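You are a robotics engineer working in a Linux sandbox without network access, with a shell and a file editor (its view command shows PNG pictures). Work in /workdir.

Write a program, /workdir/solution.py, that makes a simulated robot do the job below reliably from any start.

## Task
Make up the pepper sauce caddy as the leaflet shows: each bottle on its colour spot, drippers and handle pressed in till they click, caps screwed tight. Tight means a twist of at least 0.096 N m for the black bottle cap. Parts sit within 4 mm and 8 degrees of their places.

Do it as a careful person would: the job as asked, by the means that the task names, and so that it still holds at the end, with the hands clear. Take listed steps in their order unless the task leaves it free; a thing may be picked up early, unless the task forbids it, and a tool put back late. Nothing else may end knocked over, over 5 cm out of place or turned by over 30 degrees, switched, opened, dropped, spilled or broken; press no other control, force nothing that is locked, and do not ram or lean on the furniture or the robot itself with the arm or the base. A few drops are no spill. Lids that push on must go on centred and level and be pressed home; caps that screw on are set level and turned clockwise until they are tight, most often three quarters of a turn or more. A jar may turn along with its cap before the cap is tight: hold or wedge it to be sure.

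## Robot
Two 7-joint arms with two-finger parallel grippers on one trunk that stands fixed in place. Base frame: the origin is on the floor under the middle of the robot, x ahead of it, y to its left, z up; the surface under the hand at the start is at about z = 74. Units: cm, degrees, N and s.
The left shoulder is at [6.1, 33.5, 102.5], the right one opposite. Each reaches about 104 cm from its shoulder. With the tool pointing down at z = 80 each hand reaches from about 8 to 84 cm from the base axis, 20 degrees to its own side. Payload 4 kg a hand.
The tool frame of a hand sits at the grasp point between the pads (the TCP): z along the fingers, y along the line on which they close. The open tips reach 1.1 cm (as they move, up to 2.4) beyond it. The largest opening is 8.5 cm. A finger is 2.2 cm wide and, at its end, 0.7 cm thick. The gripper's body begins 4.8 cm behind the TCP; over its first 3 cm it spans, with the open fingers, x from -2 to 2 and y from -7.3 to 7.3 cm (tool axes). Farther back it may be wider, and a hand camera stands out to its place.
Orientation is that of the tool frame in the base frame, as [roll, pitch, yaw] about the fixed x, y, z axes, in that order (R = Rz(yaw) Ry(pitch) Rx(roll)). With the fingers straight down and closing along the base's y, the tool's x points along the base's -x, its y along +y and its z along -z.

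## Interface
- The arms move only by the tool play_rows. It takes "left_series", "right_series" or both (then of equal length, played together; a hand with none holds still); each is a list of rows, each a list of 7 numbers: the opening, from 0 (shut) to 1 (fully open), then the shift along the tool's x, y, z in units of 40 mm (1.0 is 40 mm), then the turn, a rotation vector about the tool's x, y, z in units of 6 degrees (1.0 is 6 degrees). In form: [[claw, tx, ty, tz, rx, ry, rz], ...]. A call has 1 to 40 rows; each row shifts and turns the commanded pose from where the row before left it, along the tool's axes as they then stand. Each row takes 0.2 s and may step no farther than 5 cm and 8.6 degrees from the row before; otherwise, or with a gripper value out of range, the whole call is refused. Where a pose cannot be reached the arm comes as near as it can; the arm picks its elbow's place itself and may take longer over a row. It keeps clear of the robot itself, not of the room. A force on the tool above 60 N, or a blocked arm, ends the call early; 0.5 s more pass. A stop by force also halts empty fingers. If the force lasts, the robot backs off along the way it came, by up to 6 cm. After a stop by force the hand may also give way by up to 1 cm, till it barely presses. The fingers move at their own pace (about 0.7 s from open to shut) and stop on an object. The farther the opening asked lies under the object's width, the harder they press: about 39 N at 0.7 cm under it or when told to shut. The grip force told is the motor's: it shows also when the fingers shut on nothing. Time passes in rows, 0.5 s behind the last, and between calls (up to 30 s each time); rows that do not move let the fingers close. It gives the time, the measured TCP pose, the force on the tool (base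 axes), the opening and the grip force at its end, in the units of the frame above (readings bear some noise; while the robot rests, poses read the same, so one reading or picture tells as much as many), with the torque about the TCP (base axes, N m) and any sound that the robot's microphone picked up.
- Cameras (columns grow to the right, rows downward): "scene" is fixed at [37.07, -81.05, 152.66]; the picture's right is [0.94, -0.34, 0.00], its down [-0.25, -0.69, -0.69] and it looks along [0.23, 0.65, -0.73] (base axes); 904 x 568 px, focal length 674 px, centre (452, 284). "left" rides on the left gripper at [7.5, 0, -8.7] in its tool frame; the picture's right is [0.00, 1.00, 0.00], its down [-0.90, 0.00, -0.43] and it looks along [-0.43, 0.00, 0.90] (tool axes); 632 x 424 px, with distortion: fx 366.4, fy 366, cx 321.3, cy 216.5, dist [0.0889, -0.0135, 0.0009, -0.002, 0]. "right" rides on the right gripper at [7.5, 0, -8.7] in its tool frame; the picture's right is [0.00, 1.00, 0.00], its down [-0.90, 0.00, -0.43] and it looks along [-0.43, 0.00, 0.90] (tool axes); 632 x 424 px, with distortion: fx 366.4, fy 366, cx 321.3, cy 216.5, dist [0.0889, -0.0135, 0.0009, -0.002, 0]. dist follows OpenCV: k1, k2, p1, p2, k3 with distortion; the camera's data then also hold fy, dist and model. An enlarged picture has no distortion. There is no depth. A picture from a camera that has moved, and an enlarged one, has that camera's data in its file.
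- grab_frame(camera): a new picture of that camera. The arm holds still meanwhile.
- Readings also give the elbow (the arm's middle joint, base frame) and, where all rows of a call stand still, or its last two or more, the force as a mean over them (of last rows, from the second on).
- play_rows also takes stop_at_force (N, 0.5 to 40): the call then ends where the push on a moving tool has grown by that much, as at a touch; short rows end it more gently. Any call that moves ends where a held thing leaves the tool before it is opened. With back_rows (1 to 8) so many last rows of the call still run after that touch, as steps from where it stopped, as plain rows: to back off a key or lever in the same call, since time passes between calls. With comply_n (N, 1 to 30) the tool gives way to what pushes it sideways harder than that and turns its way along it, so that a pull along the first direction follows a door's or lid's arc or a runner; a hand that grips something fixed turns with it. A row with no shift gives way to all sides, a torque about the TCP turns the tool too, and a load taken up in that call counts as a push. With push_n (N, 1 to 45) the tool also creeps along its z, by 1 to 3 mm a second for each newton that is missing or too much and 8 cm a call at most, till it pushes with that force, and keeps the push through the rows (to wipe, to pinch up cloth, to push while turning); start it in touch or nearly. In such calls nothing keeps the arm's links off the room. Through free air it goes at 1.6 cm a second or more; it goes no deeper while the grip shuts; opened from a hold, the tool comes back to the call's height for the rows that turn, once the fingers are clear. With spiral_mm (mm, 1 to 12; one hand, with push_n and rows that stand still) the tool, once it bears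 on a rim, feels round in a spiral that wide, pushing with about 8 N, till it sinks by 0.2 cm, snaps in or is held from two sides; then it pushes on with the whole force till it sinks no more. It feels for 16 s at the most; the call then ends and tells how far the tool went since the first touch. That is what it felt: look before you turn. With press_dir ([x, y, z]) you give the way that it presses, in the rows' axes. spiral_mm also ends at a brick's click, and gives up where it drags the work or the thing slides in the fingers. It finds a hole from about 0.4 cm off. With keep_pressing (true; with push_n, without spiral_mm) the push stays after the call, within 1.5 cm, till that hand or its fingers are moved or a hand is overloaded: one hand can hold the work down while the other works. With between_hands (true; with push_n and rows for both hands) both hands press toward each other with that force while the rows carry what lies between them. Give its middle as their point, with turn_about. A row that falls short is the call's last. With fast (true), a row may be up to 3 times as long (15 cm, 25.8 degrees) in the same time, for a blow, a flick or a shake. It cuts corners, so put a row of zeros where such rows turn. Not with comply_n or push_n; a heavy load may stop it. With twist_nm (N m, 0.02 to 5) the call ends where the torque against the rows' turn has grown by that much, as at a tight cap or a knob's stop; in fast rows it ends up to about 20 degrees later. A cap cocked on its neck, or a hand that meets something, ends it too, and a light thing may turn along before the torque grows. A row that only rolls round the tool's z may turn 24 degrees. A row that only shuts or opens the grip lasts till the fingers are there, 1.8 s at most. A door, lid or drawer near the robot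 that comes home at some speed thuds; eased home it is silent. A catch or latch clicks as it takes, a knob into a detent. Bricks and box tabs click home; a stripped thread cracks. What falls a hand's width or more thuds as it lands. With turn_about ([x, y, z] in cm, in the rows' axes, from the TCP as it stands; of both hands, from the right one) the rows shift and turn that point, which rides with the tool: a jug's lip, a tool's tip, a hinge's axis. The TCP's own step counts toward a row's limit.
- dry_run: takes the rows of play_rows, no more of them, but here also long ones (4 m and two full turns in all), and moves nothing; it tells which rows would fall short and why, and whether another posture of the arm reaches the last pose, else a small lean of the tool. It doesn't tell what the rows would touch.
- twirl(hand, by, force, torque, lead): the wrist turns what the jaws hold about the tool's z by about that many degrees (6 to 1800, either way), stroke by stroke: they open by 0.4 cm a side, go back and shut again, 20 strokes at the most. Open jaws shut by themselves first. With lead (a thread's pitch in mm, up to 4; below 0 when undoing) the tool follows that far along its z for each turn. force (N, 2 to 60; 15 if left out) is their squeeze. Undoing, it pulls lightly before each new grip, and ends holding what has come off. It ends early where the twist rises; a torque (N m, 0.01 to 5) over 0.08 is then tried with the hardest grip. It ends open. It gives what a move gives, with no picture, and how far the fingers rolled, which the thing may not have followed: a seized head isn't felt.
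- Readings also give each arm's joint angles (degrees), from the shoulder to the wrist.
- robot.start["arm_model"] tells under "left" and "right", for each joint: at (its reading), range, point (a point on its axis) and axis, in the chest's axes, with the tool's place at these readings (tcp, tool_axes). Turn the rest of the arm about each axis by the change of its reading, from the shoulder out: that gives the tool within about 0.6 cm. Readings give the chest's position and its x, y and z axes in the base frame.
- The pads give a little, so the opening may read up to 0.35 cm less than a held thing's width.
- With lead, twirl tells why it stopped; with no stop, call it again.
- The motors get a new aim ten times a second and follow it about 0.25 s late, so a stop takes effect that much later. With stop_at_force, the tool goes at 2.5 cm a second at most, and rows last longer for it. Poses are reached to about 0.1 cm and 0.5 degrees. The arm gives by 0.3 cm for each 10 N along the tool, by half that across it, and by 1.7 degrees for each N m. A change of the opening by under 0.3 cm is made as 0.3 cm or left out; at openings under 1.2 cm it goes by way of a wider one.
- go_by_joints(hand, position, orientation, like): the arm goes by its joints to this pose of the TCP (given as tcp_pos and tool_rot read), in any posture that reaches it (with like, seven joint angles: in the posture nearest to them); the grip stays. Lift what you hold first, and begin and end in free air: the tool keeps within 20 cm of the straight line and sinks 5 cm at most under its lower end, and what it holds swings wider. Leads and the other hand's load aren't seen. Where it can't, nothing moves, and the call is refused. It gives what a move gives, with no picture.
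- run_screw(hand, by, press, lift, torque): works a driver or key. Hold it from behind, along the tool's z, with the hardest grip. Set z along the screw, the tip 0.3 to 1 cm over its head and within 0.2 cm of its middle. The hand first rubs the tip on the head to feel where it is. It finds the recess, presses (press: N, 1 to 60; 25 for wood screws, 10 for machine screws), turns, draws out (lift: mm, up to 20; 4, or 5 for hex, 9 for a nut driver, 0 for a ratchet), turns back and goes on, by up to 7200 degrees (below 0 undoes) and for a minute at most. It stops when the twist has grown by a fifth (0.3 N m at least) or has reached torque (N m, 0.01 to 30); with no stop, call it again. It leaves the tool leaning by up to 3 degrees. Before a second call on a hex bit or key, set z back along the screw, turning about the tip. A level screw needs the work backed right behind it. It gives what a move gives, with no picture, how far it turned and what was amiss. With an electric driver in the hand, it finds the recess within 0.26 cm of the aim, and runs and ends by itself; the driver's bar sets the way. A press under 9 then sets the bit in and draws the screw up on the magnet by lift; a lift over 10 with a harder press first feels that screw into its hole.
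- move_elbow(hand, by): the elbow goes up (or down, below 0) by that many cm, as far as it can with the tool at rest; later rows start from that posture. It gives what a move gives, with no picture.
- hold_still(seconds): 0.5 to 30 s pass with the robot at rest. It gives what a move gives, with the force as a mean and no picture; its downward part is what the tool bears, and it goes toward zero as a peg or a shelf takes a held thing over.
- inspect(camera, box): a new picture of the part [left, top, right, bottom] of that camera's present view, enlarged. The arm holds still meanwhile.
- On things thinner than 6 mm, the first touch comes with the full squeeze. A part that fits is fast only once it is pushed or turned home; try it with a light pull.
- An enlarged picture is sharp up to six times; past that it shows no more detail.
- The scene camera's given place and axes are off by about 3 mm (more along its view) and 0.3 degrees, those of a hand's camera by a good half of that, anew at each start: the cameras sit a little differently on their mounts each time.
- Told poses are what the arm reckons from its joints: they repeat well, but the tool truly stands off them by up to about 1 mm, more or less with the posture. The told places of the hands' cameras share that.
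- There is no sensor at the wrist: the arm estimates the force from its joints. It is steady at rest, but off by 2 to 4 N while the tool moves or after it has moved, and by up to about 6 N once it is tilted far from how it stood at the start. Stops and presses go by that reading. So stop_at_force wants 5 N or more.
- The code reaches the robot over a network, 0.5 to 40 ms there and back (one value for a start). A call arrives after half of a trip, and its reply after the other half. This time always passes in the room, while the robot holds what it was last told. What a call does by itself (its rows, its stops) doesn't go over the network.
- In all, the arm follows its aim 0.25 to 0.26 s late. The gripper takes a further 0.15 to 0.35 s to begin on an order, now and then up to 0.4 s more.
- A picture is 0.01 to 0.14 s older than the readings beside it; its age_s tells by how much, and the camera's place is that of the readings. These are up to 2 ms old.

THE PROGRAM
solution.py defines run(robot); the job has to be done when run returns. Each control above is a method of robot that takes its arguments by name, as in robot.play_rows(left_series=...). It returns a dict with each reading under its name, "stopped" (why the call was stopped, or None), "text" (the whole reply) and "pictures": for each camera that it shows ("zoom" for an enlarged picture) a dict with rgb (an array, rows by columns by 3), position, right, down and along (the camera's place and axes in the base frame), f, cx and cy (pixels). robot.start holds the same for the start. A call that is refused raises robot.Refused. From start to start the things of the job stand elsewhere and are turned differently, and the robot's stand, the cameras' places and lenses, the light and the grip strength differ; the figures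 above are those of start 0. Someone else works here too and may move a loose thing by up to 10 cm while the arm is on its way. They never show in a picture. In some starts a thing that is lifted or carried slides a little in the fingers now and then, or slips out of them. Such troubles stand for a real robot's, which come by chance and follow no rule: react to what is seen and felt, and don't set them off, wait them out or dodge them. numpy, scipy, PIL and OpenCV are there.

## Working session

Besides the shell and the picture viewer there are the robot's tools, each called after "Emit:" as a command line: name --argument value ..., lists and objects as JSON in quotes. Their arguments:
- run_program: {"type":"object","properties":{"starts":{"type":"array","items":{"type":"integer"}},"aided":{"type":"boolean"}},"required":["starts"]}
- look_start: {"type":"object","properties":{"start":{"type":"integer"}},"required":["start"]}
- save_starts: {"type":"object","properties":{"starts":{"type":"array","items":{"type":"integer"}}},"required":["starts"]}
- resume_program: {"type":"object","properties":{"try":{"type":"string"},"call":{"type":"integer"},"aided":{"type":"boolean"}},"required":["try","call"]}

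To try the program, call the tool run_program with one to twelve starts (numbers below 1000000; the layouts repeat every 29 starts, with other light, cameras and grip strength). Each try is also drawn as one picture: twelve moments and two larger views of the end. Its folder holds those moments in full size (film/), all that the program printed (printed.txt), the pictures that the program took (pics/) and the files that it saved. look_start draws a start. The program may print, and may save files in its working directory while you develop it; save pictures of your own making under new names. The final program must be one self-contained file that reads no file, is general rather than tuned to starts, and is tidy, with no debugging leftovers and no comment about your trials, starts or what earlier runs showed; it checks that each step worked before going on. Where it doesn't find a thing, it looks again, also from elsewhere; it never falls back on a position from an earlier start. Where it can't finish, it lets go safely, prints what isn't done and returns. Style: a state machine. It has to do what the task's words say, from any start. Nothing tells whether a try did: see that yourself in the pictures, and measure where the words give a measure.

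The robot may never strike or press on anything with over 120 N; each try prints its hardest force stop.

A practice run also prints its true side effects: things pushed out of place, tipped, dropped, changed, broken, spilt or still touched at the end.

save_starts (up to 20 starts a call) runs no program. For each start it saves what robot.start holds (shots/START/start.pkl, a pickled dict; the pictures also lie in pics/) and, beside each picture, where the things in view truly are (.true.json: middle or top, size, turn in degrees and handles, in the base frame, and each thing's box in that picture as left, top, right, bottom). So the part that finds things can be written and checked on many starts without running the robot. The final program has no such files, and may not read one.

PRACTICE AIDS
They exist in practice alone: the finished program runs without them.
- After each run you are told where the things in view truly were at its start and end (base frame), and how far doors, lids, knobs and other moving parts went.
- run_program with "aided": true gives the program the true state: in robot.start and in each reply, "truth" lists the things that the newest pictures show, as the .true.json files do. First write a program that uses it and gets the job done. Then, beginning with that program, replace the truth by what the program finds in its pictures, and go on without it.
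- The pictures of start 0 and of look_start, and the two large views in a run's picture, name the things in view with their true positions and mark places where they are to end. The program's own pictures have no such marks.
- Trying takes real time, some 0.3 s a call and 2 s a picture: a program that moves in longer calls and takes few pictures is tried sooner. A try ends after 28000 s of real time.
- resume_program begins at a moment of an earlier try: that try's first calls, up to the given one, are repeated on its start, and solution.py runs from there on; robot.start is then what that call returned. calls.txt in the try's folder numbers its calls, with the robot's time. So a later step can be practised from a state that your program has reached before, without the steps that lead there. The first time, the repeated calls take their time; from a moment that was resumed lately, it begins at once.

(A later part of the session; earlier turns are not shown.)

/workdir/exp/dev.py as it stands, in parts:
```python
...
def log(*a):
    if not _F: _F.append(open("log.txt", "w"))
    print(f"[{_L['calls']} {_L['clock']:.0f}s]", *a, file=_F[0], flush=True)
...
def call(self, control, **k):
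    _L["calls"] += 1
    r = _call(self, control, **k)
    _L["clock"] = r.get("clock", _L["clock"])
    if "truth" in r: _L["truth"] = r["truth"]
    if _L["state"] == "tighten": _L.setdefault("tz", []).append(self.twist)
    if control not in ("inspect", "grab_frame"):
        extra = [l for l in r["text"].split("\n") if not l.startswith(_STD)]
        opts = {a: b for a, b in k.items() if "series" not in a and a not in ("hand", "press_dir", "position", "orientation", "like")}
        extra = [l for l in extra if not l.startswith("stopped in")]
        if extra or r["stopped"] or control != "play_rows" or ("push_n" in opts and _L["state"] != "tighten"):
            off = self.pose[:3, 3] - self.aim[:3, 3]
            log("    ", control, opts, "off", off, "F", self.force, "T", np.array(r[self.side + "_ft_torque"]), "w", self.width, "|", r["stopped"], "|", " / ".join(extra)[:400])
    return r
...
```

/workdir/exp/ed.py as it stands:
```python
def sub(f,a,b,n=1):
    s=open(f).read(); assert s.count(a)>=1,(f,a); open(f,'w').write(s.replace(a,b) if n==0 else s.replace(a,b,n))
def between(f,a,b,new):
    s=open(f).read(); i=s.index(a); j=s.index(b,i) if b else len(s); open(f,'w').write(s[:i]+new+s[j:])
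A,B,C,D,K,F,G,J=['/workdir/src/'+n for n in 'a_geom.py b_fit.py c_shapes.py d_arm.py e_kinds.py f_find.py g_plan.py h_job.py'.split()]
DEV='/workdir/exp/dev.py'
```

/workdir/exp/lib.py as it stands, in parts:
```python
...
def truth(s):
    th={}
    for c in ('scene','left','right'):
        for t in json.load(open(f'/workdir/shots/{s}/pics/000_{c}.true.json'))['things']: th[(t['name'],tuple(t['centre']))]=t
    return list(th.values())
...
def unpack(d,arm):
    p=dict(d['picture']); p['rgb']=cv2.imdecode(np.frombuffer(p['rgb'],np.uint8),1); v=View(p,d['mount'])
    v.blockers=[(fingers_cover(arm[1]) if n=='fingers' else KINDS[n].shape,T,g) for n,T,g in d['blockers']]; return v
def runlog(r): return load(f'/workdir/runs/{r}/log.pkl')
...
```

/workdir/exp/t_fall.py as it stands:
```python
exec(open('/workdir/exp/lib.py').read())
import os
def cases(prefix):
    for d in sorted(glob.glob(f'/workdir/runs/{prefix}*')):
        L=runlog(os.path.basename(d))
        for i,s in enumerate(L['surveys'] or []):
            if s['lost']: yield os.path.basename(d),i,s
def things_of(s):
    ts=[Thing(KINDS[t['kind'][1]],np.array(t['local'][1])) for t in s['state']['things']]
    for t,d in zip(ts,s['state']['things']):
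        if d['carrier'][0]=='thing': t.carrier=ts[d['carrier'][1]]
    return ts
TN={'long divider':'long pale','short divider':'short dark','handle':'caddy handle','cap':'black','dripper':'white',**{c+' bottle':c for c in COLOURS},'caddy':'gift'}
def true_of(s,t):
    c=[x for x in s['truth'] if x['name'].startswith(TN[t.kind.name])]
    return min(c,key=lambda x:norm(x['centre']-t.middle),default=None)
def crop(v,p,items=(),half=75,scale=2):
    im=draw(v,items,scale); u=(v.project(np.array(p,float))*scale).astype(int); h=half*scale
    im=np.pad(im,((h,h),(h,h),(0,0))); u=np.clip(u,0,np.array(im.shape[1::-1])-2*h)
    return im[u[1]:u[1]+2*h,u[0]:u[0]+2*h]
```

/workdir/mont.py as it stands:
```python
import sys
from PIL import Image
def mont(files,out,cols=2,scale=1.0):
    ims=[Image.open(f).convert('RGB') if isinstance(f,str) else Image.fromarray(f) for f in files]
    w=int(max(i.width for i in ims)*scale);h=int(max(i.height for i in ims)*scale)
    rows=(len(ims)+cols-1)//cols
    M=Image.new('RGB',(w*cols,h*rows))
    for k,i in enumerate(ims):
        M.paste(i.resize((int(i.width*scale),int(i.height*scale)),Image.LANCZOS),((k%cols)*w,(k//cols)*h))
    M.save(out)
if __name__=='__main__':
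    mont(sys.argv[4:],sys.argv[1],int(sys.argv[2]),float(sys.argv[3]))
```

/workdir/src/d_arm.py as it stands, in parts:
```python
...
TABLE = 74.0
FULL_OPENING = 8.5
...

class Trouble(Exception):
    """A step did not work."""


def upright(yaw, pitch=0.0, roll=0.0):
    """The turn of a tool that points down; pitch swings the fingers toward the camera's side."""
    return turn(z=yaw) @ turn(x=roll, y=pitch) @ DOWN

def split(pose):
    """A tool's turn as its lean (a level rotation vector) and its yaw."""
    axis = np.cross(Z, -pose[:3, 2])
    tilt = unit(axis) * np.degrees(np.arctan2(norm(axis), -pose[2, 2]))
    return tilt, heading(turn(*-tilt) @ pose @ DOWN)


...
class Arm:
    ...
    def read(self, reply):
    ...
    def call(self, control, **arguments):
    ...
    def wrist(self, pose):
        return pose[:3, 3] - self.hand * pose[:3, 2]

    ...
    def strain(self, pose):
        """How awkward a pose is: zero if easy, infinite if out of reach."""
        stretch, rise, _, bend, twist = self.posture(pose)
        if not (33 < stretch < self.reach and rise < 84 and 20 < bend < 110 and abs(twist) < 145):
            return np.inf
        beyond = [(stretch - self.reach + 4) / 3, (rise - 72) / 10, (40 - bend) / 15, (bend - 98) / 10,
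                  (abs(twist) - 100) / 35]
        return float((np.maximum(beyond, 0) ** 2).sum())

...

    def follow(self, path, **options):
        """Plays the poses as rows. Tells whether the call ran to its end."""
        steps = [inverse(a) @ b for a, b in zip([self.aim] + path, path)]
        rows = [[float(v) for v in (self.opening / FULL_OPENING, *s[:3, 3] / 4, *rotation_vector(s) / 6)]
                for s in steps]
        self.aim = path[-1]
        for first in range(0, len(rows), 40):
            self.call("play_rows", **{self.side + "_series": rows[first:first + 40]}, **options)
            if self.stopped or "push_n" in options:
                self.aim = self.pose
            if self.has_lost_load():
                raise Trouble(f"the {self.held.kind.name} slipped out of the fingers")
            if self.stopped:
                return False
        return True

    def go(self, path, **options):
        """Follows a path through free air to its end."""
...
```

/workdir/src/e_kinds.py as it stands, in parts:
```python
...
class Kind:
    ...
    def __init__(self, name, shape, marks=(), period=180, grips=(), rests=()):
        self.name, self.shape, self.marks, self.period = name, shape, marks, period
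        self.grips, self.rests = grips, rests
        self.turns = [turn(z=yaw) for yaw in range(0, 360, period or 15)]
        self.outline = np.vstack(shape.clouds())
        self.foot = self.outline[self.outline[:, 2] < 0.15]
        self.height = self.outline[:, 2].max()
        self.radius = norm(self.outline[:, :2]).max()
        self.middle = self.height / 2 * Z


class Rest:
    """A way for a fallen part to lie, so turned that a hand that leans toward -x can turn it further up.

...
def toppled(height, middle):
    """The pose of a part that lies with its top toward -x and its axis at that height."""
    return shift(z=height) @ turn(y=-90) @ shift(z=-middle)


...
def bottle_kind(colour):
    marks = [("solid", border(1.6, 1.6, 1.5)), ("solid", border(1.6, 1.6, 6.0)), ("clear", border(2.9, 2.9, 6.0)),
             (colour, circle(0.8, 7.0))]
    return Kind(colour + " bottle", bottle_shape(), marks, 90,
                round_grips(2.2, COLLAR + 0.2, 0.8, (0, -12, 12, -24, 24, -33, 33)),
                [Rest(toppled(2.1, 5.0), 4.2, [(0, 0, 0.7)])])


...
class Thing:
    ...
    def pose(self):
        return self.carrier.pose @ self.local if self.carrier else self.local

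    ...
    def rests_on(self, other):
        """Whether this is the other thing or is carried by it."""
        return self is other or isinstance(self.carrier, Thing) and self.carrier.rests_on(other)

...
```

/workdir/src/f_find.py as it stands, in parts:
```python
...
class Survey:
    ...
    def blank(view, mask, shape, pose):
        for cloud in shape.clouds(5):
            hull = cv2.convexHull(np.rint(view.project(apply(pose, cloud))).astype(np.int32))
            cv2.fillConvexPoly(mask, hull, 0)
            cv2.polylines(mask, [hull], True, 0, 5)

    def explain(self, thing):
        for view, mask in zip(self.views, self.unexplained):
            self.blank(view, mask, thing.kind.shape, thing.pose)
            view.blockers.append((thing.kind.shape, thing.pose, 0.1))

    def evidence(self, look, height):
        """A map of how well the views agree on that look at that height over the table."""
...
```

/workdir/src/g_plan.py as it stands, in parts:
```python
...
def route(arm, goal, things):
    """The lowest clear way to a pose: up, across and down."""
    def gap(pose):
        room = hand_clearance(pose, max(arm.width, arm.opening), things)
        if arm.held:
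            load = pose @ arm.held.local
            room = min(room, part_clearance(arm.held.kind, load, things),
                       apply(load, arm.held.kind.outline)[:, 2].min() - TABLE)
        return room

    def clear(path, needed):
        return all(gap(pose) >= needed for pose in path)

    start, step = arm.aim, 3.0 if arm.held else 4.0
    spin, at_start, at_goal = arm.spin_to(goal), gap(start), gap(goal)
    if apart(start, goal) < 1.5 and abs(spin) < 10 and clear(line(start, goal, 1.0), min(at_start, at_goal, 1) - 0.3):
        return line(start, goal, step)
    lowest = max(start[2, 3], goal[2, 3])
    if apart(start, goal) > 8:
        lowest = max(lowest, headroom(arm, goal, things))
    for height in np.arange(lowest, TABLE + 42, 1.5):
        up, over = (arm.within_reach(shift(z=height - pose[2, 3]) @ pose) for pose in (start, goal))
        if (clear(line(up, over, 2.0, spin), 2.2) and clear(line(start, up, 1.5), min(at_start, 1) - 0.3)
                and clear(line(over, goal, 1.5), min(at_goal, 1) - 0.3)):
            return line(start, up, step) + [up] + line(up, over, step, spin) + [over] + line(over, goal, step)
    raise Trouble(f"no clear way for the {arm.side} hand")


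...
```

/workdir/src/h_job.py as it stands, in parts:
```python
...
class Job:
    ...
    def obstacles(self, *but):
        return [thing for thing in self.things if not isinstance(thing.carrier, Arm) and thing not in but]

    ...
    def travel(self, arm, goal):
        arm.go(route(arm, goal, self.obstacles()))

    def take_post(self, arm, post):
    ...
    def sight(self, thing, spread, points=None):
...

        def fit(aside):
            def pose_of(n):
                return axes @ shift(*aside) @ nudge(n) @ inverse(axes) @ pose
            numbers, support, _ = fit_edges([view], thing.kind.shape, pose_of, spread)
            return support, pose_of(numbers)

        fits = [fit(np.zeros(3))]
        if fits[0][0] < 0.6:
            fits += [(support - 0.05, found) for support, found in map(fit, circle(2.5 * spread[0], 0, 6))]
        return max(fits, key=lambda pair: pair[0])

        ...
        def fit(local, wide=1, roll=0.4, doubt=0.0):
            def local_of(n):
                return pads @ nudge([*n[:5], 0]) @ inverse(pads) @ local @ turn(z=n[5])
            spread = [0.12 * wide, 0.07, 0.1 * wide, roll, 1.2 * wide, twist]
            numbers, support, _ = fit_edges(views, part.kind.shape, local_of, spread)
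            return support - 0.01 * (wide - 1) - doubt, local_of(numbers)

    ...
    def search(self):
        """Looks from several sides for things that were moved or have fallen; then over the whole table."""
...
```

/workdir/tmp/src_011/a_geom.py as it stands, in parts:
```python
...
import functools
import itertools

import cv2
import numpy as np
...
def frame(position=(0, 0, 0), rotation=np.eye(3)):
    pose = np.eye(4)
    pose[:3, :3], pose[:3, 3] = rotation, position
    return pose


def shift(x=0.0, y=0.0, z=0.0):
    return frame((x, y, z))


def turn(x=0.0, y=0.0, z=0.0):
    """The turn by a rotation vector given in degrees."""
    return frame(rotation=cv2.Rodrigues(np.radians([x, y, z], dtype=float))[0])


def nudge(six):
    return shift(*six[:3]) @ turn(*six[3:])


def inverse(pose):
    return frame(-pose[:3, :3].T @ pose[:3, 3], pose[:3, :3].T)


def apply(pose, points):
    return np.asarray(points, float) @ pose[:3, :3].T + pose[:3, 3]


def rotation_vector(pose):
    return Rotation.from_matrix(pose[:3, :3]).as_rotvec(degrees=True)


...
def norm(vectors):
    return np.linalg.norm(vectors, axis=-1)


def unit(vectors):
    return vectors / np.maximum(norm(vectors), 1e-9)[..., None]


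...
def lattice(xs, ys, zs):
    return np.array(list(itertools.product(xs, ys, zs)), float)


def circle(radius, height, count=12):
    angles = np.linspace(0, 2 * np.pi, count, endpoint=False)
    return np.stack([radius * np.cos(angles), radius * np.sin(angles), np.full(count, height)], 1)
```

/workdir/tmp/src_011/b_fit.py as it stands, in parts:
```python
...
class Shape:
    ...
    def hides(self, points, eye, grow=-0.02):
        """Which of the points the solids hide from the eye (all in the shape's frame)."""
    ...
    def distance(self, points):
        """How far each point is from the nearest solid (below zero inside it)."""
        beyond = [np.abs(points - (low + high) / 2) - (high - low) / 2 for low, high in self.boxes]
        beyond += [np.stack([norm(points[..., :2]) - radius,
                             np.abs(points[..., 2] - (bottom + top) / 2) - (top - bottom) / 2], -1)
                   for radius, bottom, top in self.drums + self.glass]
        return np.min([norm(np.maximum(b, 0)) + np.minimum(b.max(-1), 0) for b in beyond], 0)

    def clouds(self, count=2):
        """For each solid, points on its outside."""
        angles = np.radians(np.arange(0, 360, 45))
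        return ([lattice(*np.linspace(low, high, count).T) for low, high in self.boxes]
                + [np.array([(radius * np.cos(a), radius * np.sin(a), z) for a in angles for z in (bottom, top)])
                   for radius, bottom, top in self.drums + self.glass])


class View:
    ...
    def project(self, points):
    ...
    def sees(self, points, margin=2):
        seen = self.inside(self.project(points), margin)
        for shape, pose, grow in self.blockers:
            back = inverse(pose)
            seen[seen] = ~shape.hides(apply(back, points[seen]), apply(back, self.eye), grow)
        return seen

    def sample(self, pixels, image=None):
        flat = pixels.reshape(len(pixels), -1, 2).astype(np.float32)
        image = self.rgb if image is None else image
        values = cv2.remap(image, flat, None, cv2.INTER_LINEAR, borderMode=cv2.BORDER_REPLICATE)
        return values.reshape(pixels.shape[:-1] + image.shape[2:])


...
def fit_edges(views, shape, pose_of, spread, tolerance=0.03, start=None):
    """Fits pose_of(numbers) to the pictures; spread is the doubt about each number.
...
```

View /workdir/tmp/a.png

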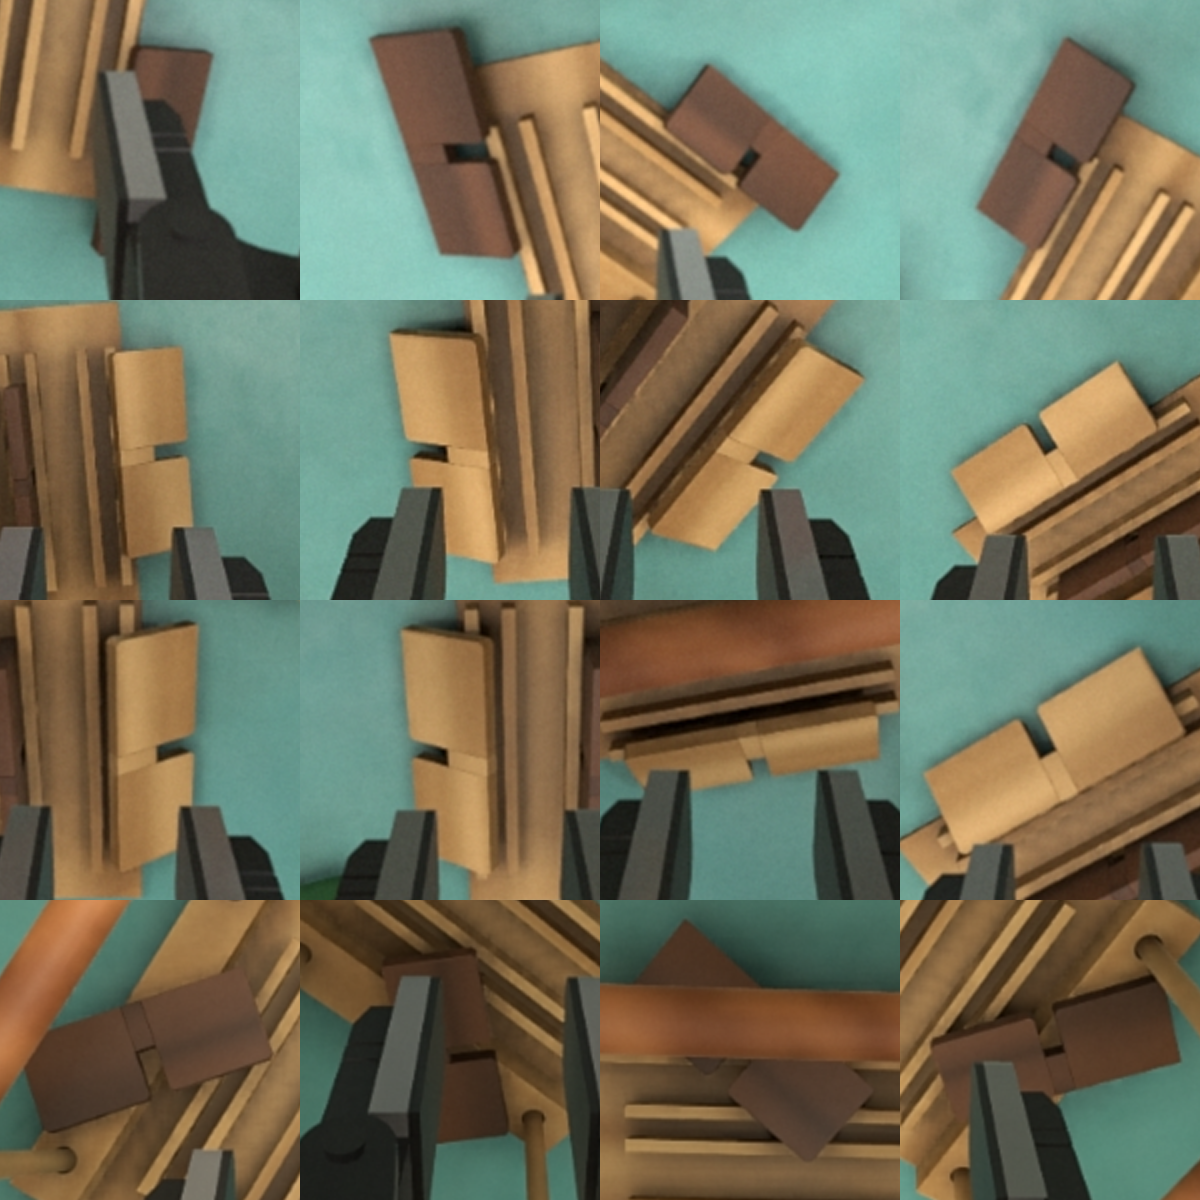

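```bash
cd /workdir && cp -r src tmp/src_014 && python3 - <<'E'
exec(open('/workdir/exp/ed.py').read())
# --- reach: keep off the parked arm, and ask the robot before a long way
sub(A,"import itertools\n","import itertools\nimport re\n")
sub(D,'''class Trouble(Exception):
    """A step did not work."""
''','''class Trouble(Exception):
    """A step did not work."""


class Blocked(Trouble):
    """A way is barred; nothing has moved."""
''')
sub(D,'''        if not (33 < stretch < self.reach and rise < 84 and 20 < bend < 110 and abs(twist) < 145):
            return np.inf
        beyond = [(stretch - self.reach + 4) / 3, (rise - 72) / 10, (40 - bend) / 15, (bend - 98) / 10,
                  (abs(twist) - 100) / 35]
''','''        across = -min(self.outward * pose[1, 3], self.outward * self.wrist(pose)[1])
        if not (33 < stretch < self.reach and rise < 84 and 20 < bend < 110 and abs(twist) < 145 and across < 33):
            return np.inf
        beyond = [(stretch - self.reach + 4) / 3, (rise - 72) / 10, (40 - bend) / 15, (bend - 98) / 10,
                  (abs(twist) - 100) / 35, (across - 24) / 6]
''')
between(D,"    def follow(self, path, **options):","        self.aim = path[-1]\n",'''    def rows(self, path):
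        steps = [inverse(a) @ b for a, b in zip([self.aim] + path, path)]
        return [[float(v) for v in (self.opening / FULL_OPENING, *s[:3, 3] / 4, *rotation_vector(s) / 6)]
                for s in steps]

    def can_follow(self, path):
        """Whether the robot finds nearly all of a path in reach and clear of its other arm."""
        rows = self.rows(path[::-(len(path) // 40 + 1)][::-1])
        short = re.search(r"fall short: row ([\\d, ]+)", self.call("dry_run", **{self.side + "_series": rows})["text"])
        return not short or short[1].count(",") < 2

    def follow(self, path, **options):
        """Plays the poses as rows. Tells whether the call ran to its end."""
        rows = self.rows(path)
''')
sub(G,'raise Trouble(f"no clear way for the {arm.side} hand")','raise Blocked(f"no clear way for the {arm.side} hand")')
sub(J,'''        arm.go(route(arm, goal, self.obstacles()))
''','''        path = route(arm, goal, self.obstacles())
        if not arm.can_follow(path):
            raise Blocked(f"the way is out of the {arm.side} arm's reach")
        arm.go(path)
''')
sub(J,'''        def fit(aside):
            def pose_of(n):
                return axes @ shift(*aside) @ nudge(n) @ inverse(axes) @ pose
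            numbers, support, _ = fit_edges([view], thing.kind.shape, pose_of, spread)
            return support, pose_of(numbers)

        fits = [fit(np.zeros(3))]
        if fits[0][0] < 0.6:
            fits += [(support - 0.05, found) for support, found in map(fit, circle(2.5 * spread[0], 0, 6))]
''','''        def fit(change):
            def pose_of(n):
                return axes @ change @ nudge(n) @ inverse(axes) @ pose
            numbers, support, _ = fit_edges([view], thing.kind.shape, pose_of, spread)
            return support, pose_of(numbers)

        fits = [fit(np.eye(4))]
        if fits[0][0] < 0.65:
            changes = [shift(*aside) for aside in circle(2.5 * spread[0], 0, 6)]
            changes += [turn(z=times * spread[5]) for times in (-3, 3, -6, 6) if thing.kind.period]
            fits += [(support - 0.05, found) for support, found in map(fit, changes)]
''')
sub(DEV,'if control not in ("inspect", "grab_frame"):','if control == "dry_run":\n        if "short" in r["text"]: log("    dry_run", r["text"][:300])\n    elif control not in ("inspect", "grab_frame"):')
E
cat > src/f_lost.py <<'E'


class Lookout(Survey):
    """Searches for a part that has fallen and may lie in any way, on the table or on the known things."""

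    CELL = 0.8
    LEVELS = np.arange(0.2, 6.5, 0.4)

    def __init__(self, views, known):
        super().__init__(views)
        self.known = known
        for thing in known:
            self.explain(thing)
        self.fields = [self.field_of(*each) for each in zip(views, self.looks, self.unexplained)]

    def field_of(self, view, looks, unexplained):
        """For each pixel: the nearby edges that no known thing accounts for (as a vector with the doubled
        angle), how far it differs from the table, and how far that is unexplained."""
        smooth = cv2.GaussianBlur(view.rgb, (0, 0), 0.8)
        dy, dx = np.gradient(smooth, axis=(0, 1)) * (120 / (60 + smooth.mean(2, keepdims=True)))
        doubled = np.stack([(dx * dx - dy * dy).sum(2), 2 * (dx * dy).sum(2)], -1)
        edges = (doubled / (norm(doubled)[..., None] + 5.0 ** 2)).astype(np.float32)
        for thing in self.known:
            shape, eye = thing.kind.shape, apply(inverse(thing.pose), view.eye)
            points, tangents = shape.edges(eye)
            seen = ~shape.hides(points, eye)
            ends = points[seen, None] + tangents[seen, None] * [[-0.6], [0.6]] * shape.spacing
            cv2.polylines(edges, np.rint(view.project(apply(thing.pose, ends))).astype(np.int32), False, 0, 3)
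        blur = 0.4 * view.focal[0] / max(20, view.eye[2] - TABLE)
        return np.dstack([0.8 * blur * cv2.GaussianBlur(edges, (0, 0), blur), looks["solid"],
                          looks["solid"] * unexplained]).astype(np.float32)

    def likely_spots(self, near, count):
        """Places where something is that is not the bare table, the unexplained and the near ones first."""
        spots = np.stack(np.broadcast_arrays(self.XS[:, None], self.YS, TABLE), -1)[::2, ::2].reshape(-1, 3)
        solid = np.max([self.evidence("solid", height)[::2, ::2].ravel() for height in (0.8, 2.5)], 0)
        seen = np.any([view.sees(spots) for view in self.views], 0)
        return spots[np.argsort(-solid * seen / (1 + (norm(spots[:, :2] - near[:2]) / 12) ** 2))[:count]]

    def ground(self, spots):
        """A map of the height of the low known things near the spots, in the survey's cells."""
        heights = np.zeros((len(self.XS), len(self.YS)))
        for thing in self.known:
            if norm(spots - thing.pose[:3, 3]).min() < thing.kind.radius + 10:
                i, j = np.nonzero(np.hypot(self.XS[:, None] - thing.pose[0, 3], self.YS - thing.pose[1, 3])
                                  < thing.kind.radius)
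                points = np.stack(np.broadcast_arrays(self.XS[i, None], self.YS[j, None], TABLE + self.LEVELS), -1)
                inside = thing.kind.shape.distance(apply(inverse(thing.pose), points)) < 0
                heights[i, j] = np.maximum(heights[i, j], (inside * (self.LEVELS + 0.2)).max(1))
        return heights

    def match(self, kind, pose, shifts):
        """How well the pictures bear out a part in a pose, for each of some shifts of it."""
        sums, counts = np.zeros((3, len(shifts))), np.zeros((2, len(shifts)))
        for view, field, open_view in zip(self.views, self.fields, self.open_views):
            eye = apply(inverse(pose), view.eye - np.median(shifts, 0))
            points, tangents = kind.shape.edges(eye)
            shown = np.flatnonzero(~kind.shape.hides(points, eye))
            shown = shown[np.linspace(0, len(shown) - 1, 40).astype(int)]
            points = apply(pose, np.vstack([points[shown], kind.body]))
            ends = points[:40] + np.median(shifts, 0) + np.multiply.outer([0, 0.1], tangents[shown] @ pose[:3, :3].T)
            du, dv = unit(np.diff(view.project(ends), axis=0)[0]).T
            pixels = view.project(shifts[:, None] + points)
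            values, seen = view.sample(pixels, field), view.sample(pixels, open_view) * view.inside(pixels)
            along = np.clip(values[:, :40, 0] * (dv * dv - du * du) - values[:, :40, 1] * 2 * du * dv, -0.3, 1)
            sums += [(along * seen[:, :40]).sum(1), *(values[:, 40:, 2:] * seen[:, 40:, None]).sum(1).T]
            counts += [seen[:, :40].sum(1), seen[:, 40:].sum(1)]
        edges, solid, fresh = sums / (counts[[0, 1, 1]] + [[20], [1], [1]])
        return edges * solid ** 2 * (1 + fresh) / 2
E
python3 - <<'E'
exec(open('/workdir/exp/t_fall.py').read())
for r,i,s in cases('014'):
    v=unpack(*s['views'][0]); print([ (len(x.boxes)) for x,_,_ in v.blockers]); break
E
```

```text
[6]
```

```bash
cd /workdir && cat > src/f_lost.py <<'E'


class Lookout(Survey):
    """Searches for a part that has fallen and may lie in any way, on the table or on the known things."""

    LEVELS = np.arange(0.2, 6.5, 0.4)
    TILTS = ((0, 0), (25, 0), (-25, 0), (0, 22), (0, -22))

    def __init__(self, views, known):
        super().__init__(views)
        self.known, self.open = known, [mask.copy() for mask in self.unexplained]
        for thing in known:
            self.explain(thing)
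            if thing.kind.height > self.LEVELS[-1]:
                for view, mask in zip(views, self.open):
                    self.blank(view, mask, thing.kind.shape, thing.pose)
        self.fields = [self.field_of(*each) for each in zip(views, self.looks, self.unexplained)]

    def field_of(self, view, looks, unexplained):
        """For each pixel: the nearby edges that no known thing accounts for (a vector at twice their normal's
        angle), how far it differs from the table, and how far that is unexplained."""
        smooth = cv2.GaussianBlur(view.rgb, (0, 0), 0.8)
        dy, dx = np.array(np.gradient(smooth, axis=(0, 1))) * 120 / (60 + smooth.mean(2, keepdims=True))
        doubled = np.stack([(dx * dx - dy * dy).sum(2), 2 * (dx * dy).sum(2)], -1)
        edges = (doubled / (norm(doubled)[..., None] + 8.0 ** 2)).astype(np.float32)
        for thing in self.known:
            shape, eye = thing.kind.shape, apply(inverse(thing.pose), view.eye)
            points, tangents = shape.edges(eye)
            shown = ~shape.hides(points, eye)
            ends = points[shown, None] + tangents[shown, None] * [[-0.6], [0.6]] * shape.spacing
            cv2.polylines(edges, np.rint(view.project(apply(thing.pose, ends))).astype(np.int32), False, 0, 3)
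        blur = 0.35 * view.focal[0] / max(20, view.eye[2] - TABLE)
        return np.dstack([0.7 * blur * cv2.GaussianBlur(edges, (0, 0), blur), looks["solid"],
                          looks["solid"] * unexplained]).astype(np.float32)

    def likely_spots(self, near, count):
        """Places where something is that is not the bare table, the unexplained and the near ones first."""
        spots = lattice(self.XS[::2], self.YS[::2], [TABLE])
        solid = np.max([self.evidence("solid", height)[::2, ::2].ravel() for height in (0.8, 2.5)], 0)
        seen = np.sum([view.inside(view.project(spots)) for view in self.views], 0) > 1
        return spots[np.argsort(-solid * seen / (1 + (norm(spots[:, :2] - near[:2]) / 12) ** 2))[:count]]

    def ground(self):
        """A map of how high the known things are, as far as a part could lie on them."""
        heights = np.zeros((len(self.XS), len(self.YS)))
        for thing in self.known:
            i, j = np.nonzero(np.hypot(self.XS[:, None] - thing.pose[0, 3], self.YS - thing.pose[1, 3])
                              < thing.kind.radius)
            points = np.stack(np.broadcast_arrays(self.XS[i, None], self.YS[j, None], TABLE + self.LEVELS), -1)
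            inside = thing.kind.shape.distance(apply(inverse(thing.pose), points)) < 0
            heights[i, j] = np.maximum(heights[i, j], (inside * (self.LEVELS + 0.2)).max(1))
        return heights

    def match(self, kind, pose, shifts):
        """How well the pictures bear out a part in a pose, for each of some shifts of it."""
        sums, counts, count = np.zeros((3, len(shifts))), np.zeros((2, len(shifts))), 40
        for view, field, is_open in zip(self.views, self.fields, self.open):
            eye = apply(inverse(pose), view.eye - shifts[0])
            points, tangents = kind.shape.edges(eye)
            shown = np.flatnonzero(~kind.shape.hides(points, eye))
            shown = shown[np.linspace(0, len(shown) - 1, count).astype(int)]
            pixels = view.project(shifts[:, None] + apply(pose, np.vstack([points[shown], kind.body])))
            ahead = view.project(shifts[0] + apply(pose, points[shown] + 0.1 * tangents[shown]))
            du, dv = unit(ahead - pixels[0, :count]).T
            seen = view.sample(pixels, is_open) * view.inside(pixels)
            values = view.sample(pixels, field) * seen[..., None]
            along = np.clip(values[:, :count, 0] * (dv * dv - du * du) - values[:, :count, 1] * 2 * du * dv, -0.3, 1)
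            sums += [along.sum(1), *values[:, count:, 2:].sum(1).T]
            counts += [seen[:, :count].sum(1), seen[:, count:].sum(1)]
        edges, solid, fresh = sums / (counts[[0, 1, 1]] + [[count / 2], [1], [1]])
        return edges * solid ** 2 * (1 + fresh) / 2

    def guesses(self, kind, near, count):
        """The likeliest few poses, from dropping the part in many attitudes onto many spots."""
        spots, ground, found = self.likely_spots(near, 450), self.ground(), []
        for rest, tilt in itertools.product([np.eye(4)] + [rest.pose for rest in kind.rests], self.TILTS):
            for yaw in np.arange(0, 360, min(30, 70 / norm(kind.outline - kind.middle).max())):
                pose = frame(rotation=(turn(z=yaw) @ turn(*tilt) @ rest)[:3, :3]) @ shift(*-kind.body[0])
                under = apply(pose, kind.skin)
                cells = np.rint((spots[:, None, :2] + under[:, :2] - (self.XS[0], self.YS[0])) / self.STEP)
                i, j = np.moveaxis(np.clip(cells, 0, np.array(ground.shape) - 1).astype(int), -1, 0)
                shifts = spots + np.outer((ground[i, j] - under[:, 2]).max(1), Z)
                scores = self.match(kind, pose, shifts)
                found.append((scores.max(), shift(*shifts[scores.argmax()]) @ pose))
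        return [pose for _, pose in sorted(found, key=lambda pair: -pair[0])[:count]]

    def rate(self, kind, pose, spread):
        """Fits a part's edges near a pose; gives a score and the pose."""
        middle = shift(*apply(pose, kind.middle))

        def pose_of(n):
            return middle @ nudge(n) @ inverse(middle) @ pose
        numbers, support, _ = fit_edges(self.bare_views, kind.shape, pose_of, spread, 0.06)
        return support, float(self.match(kind, pose_of(numbers), np.zeros((1, 3)))[0]), pose_of(numbers)
E
python3 - <<'E'
exec(open('/workdir/exp/ed.py').read())
sub(K,'''        self.middle = self.height / 2 * Z
''','''        self.middle = self.height / 2 * Z
        self.skin = np.vstack(shape.clouds(3))
        inner = np.random.default_rng(0).uniform(self.outline.min(0), self.outline.max(0), (600, 3))
        self.body = inner[shape.hides(inner, inner + 1e-3, -0.15)][:16]
''')
sub(K,'[Rest(toppled(2.1, 5.0), 4.2, [(0, 0, 0.7)])])','[Rest(toppled(2.1, 5.0), 4.2, [(0, 0, 0.7)]),\n                 Rest(toppled(2.7, 5.0) @ turn(z=45), 5.45, [(0, 0, 1.3)])])')
E
cat > exp/t_fall2.py <<'E'
exec(open('/workdir/exp/t_fall.py').read())
import time
ims=[]
for r,i,s in cases(sys.argv[1]):
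    ts=things_of(s); t=ts[s['lost'][-1]]; tr=true_of(s,t)
    if tr['tilt']<10: continue
    t0=time.time(); views=[unpack(*v) for v in s['views']]
    L=Lookout(views,[x for x in ts if not x.rests_on(t)]); L.bare_views=views
    G=L.guesses(t.kind,t.middle,12); t1=time.time()
    R=[L.rate(t.kind,g,[.35,.35,.25,6,6,5]) for g in G]
    print(r,t.kind.name,f'{t1-t0:.0f}s {time.time()-t1:.0f}s true tilt',tr['tilt'])
    print('   ',' | '.join(f"{norm(apply(g,t.kind.middle)-tr['centre']):.1f}>{norm(apply(p,t.kind.middle)-tr['centre']):.1f} t{np.degrees(np.arccos(p[2,2])):.0f} s{a:.2f} m{b:.2f}" for g,(a,b,p) in zip(G,R)))
    a,b,p=max(R,key=lambda x:x[0]*x[1])
    ims+=[crop(unpack(*v),tr['centre'],[(t.kind.shape,p)]) for v in s['views'][1:3]]
mont(ims,'/workdir/tmp/a.png',5,.9)
E
python3 exp/t_fall2.py 014
```

```text
014_start29 brown bottle 10s 2s true tilt 90
    0.1>0.2 t89 s0.49 m0.41 | 0.7>0.2 t90 s0.49 m0.39 | 0.4>0.2 t90 s0.46 m0.36 | 0.3>0.2 t89 s0.46 m0.36 | 1.8>1.1 t75 s0.34 m0.33 | 0.5>0.3 t88 s0.45 m0.33 | 1.8>1.9 t83 s0.34 m0.26 | 0.6>0.5 t100 s0.37 m0.29 | 3.1>2.6 t90 s0.35 m0.30 | 0.6>0.3 t88 s0.45 m0.33 | 1.9>1.7 t62 s0.28 m0.28 | 2.5>2.3 t97 s0.33 m0.26
014_start30 short divider 10s 2s true tilt 114
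    0.6>0.4 t105 s0.64 m0.42 | 0.3>0.1 t114 s0.74 m0.43 | 0.4>0.1 t114 s0.74 m0.43 | 0.2>0.1 t66 s0.67 m0.40 | 0.7>0.1 t66 s0.67 m0.40 | 1.3>0.1 t118 s0.60 m0.43 | 1.3>0.1 t109 s0.53 m0.42 | 0.8>0.3 t105 s0.64 m0.42 | 0.9>0.1 t67 s0.54 m0.40 | 1.5>0.3 t126 s0.50 m0.41 | 1.2>0.9 t98 s0.44 m0.24 | 1.4>0.6 t86 s0.33 m0.17
014_start30 brown bottle 10s 2s true tilt 90
    0.1>0.2 t91 s0.56 m0.33 | 0.7>0.2 t91 s0.50 m0.29 | 1.5>1.0 t86 s0.39 m0.23 | 1.2>1.0 t86 s0.38 m0.21 | 2.1>1.8 t66 s0.37 m0.23 | 1.1>0.2 t91 s0.56 m0.33 | 2.0>2.1 t70 s0.36 m0.26 | 0.9>0.4 t83 s0.37 m0.27 | 42.1>42.4 t89 s0.78 m0.22 | 40.3>40.2 t89 s0.60 m0.30 | 38.8>39.6 t84 s0.54 m0.38 | 1.0>0.6 t91 s0.43 m0.25
014_start31 long divider 11s 2s true tilt 114
    0.3>0.1 t114 s0.77 m0.34 | 0.2>0.0 t66 s0.70 m0.27 | 0.7>0.7 t85 s0.52 m0.16 | 0.3>0.1 t114 s0.77 m0.34 | 1.1>0.4 t126 s0.59 m0.32 | 1.3>1.3 t24 s0.31 m0.18 | 0.3>0.0 t66 s0.70 m0.27 | 1.5>1.5 t157 s0.35 m0.21 | 0.8>0.1 t114 s0.76 m0.34 | 0.8>0.0 t115 s0.68 m0.34 | 1.1>0.4 t54 s0.52 m0.26 | 1.2>0.4 t127 s0.55 m0.33
014_start33 brown bottle 10s 2s true tilt 90
    0.7>0.2 t90 s0.40 m0.32 | 0.4>0.2 t91 s0.44 m0.35 | 0.9>0.4 t89 s0.37 m0.35 | 2.3>2.2 t93 s0.31 m0.33 | 2.8>2.4 t89 s0.29 m0.30 | 0.8>0.3 t90 s0.42 m0.33 | 2.2>1.8 t87 s0.27 m0.19 | 1.0>0.6 t90 s0.40 m0.36 | 0.6>0.2 t90 s0.41 m0.31 | 1.2>0.6 t97 s0.30 m0.21 | 0.2>0.2 t91 s0.44 m0.36 | 0.6>0.4 t91 s0.37 m0.24
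014_start34 long divider 11s 2s true tilt 121
    0.2>0.2 t121 s0.69 m0.30 | 1.0>0.6 t132 s0.47 m0.29 | 1.0>0.6 t132 s0.47 m0.28 | 0.6>0.4 t109 s0.64 m0.29 | 0.6>0.2 t121 s0.69 m0.30 | 1.3>0.6 t48 s0.44 m0.22 | 0.7>0.4 t109 s0.64 m0.29 | 0.5>0.2 t59 s0.64 m0.25 | 0.8>0.2 t121 s0.69 m0.31 | 4.8>4.8 t159 s0.40 m0.13 | 2.0>0.8 t106 s0.40 m0.25 | 0.9>0.4 t71 s0.58 m0.25
014_start35 brown bottle 10s 3s true tilt 90
    0.4>0.2 t90 s0.53 m0.43 | 0.2>0.2 t90 s0.41 m0.36 | 2.7>2.5 t90 s0.44 m0.40 | 0.2>0.2 t90 s0.53 m0.43 | 0.7>0.2 t107 s0.38 m0.42 | 0.4>0.3 t99 s0.40 m0.43 | 0.3>0.2 t90 s0.53 m0.43 | 0.4>0.1 t91 s0.42 m0.33 | 0.3>0.2 t89 s0.42 m0.32 | 3.3>3.3 t69 s0.26 m0.36 | 0.6>0.1 t90 s0.42 m0.33 | 2.4>2.5 t90 s0.44 m0.40
014_start36 long divider 11s 2s true tilt 123
    0.3>0.3 t111 s0.67 m0.33 | 0.5>0.3 t111 s0.67 m0.33 | 0.5>0.2 t123 s0.78 m0.34 | 0.5>0.3 t69 s0.60 m0.26 | 1.2>0.5 t135 s0.54 m0.30 | 0.7>0.3 t95 s0.52 m0.29 | 0.9>0.2 t124 s0.67 m0.33 | 1.6>0.3 t111 s0.46 m0.27 | 0.7>0.4 t106 s0.57 m0.28 | 1.5>0.4 t107 s0.42 m0.27 | 1.1>0.5 t135 s0.54 m0.30 | 0.9>0.5 t45 s0.47 m0.22
014_start38 brown bottle 10s 2s true tilt 90
    0.4>0.2 t90 s0.50 m0.42 | 2.7>2.6 t90 s0.38 m0.42 | 0.2>0.2 t91 s0.50 m0.43 | 2.5>2.6 t90 s0.38 m0.42 | 1.2>1.1 t112 s0.37 m0.37 | 1.2>0.9 t111 s0.35 m0.34 | 0.4>0.2 t90 s0.45 m0.43 | 0.6>0.2 t90 s0.51 m0.44 | 0.9>0.3 t90 s0.45 m0.44 | 3.4>2.7 t86 s0.29 m0.32 | 2.2>1.4 t89 s0.35 m0.26 | 0.8>0.3 t90 s0.41 m0.42
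014_start39 short divider 10s 2s true tilt 90
    0.2>0.3 t88 s0.61 m0.17 | 0.3>0.3 t92 s0.58 m0.19 | 6.6>6.9 t153 s0.43 m0.15 | 7.2>6.8 t23 s0.41 m0.12 | 6.4>6.8 t159 s0.41 m0.13 | 7.2>6.9 t23 s0.42 m0.12 | 6.2>7.4 t15 s0.40 m0.13 | 6.3>6.9 t20 s0.42 m0.12 | 6.7>7.0 t12 s0.44 m0.15 | 2.1>0.2 t92 s0.52 m0.20 | 6.8>7.0 t156 s0.39 m0.12 | 7.0>6.9 t156 s0.42 m0.14
```

```bash
cd /workdir && python3 - <<'E'
exec(open('/workdir/exp/lib.py').read())
import os
for d in sorted(glob.glob('runs/011*')+glob.glob('runs/009*')):
    r=os.path.basename(d); s=int(r.split('start')[1]); T0=truth(s); L=runlog(r); seen=set()
    for f in L['fits']:
        if f['state']!='approach': continue
        t=min(f['truth'],key=lambda t:norm(np.array(t['centre'][:2])-f['after'][:2,3]))
        same=[x for x in T0 if x['name']==t['name']]
        if same and len(same)==(4 if t['name'][:5] in('white','black') else 1):
            dd=min(norm(np.array(x['centre'])-t['centre']) for x in same)
            if dd>.5: print(r,f['call'],t['name'],round(dd,1))
E
grep -h TROUBLE runs/011*/log.txt | cut -c1-120
```

```text
011_start4 319 black bottle cap 3.0
011_start4 329 black bottle cap 5.7
[74 144s] TROUBLE the brown bottle slipped out of the fingers
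[88 170s] TROUBLE the brown bottle slipped out of the fingers
[404 939s] TROUBLE the left arm fell short by 1.1 cm and 1 degrees
[412 958s] TROUBLE the handle is not where it was
[420 975s] TROUBLE the handle is not where it was
[428 992s] TROUBLE the handle is not where it was
[231 383s] TROUBLE the caddy is not where it was
[389 883s] TROUBLE the left arm fell short by 1.2 cm and 1 degrees
[397 901s] TROUBLE the handle is not where it was
[405 918s] TROUBLE the handle is not where it was
[413 934s] TROUBLE the handle is not where it was
[126 220s] TROUBLE the red bottle slipped out of the fingers
[365 849s] TROUBLE the left arm fell short by 0.7 cm and 1 degrees
[373 866s] TROUBLE the handle is not where it was
[381 883s] TROUBLE the handle is not where it was
[389 899s] TROUBLE the handle is not where it was
[386 886s] TROUBLE the left arm fell short by 1.2 cm and 1 degrees
[394 901s] TROUBLE the handle is not where it was
[402 918s] TROUBLE the handle is not where it was
[410 934s] TROUBLE the handle is not where it was
[117 196s] TROUBLE the left arm fell short by 0.3 cm and 0 degrees
[365 844s] TROUBLE the handle slipped out of the fingers
[373 861s] TROUBLE the handle is not where it was
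[381 878s] TROUBLE the handle is not where it was
[389 895s] TROUBLE the handle is not where it was
[40 92s] TROUBLE the left arm fell short by 0.2 cm and 1 degrees
[400 884s] TROUBLE the left arm fell short by 1.1 cm and 1 degrees
[408 902s] TROUBLE the handle is not where it was
[416 918s] TROUBLE the handle is not where it was
[424 935s] TROUBLE the handle is not where it was
[319 703s] TROUBLE the cap is not where it was
[383 868s] TROUBLE the left arm fell short by 1.2 cm and 1 degrees
[391 884s] TROUBLE the handle is not where it was
[399 901s] TROUBLE the handle is not where it was
[407 917s] TROUBLE the handle is not where it was
[357 842s] TROUBLE the left arm fell short by 0.9 cm and 1 degrees
[365 858s] TROUBLE the handle is not where it was
[373 874s] TROUBLE the handle is not where it was
[381 891s] TROUBLE the handle is not where it was
[144 225s] TROUBLE the yellow bottle slipped out of the fingers
[406 884s] TROUBLE the left arm fell short by 1.2 cm and 1 degrees
[414 903s] TROUBLE the handle is not where it was
[422 920s] TROUBLE the handle is not where it was
[430 936s] TROUBLE the handle is not where it was
[362 863s] TROUBLE the left arm fell short by 0.7 cm and 0 degrees
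[370 880s] TROUBLE the handle is not where it was
[378 896s] TROUBLE the handle is not where it was
[386 913s] TROUBLE the handle is not where it was
[81 154s] TROUBLE the brown bottle slipped out of the fingers
[89 171s] TROUBLE the brown bottle is not where it was
[97 188s] TROUBLE the brown bottle is not where it was
[105 205s] TROUBLE the brown bottle is not where it was
```

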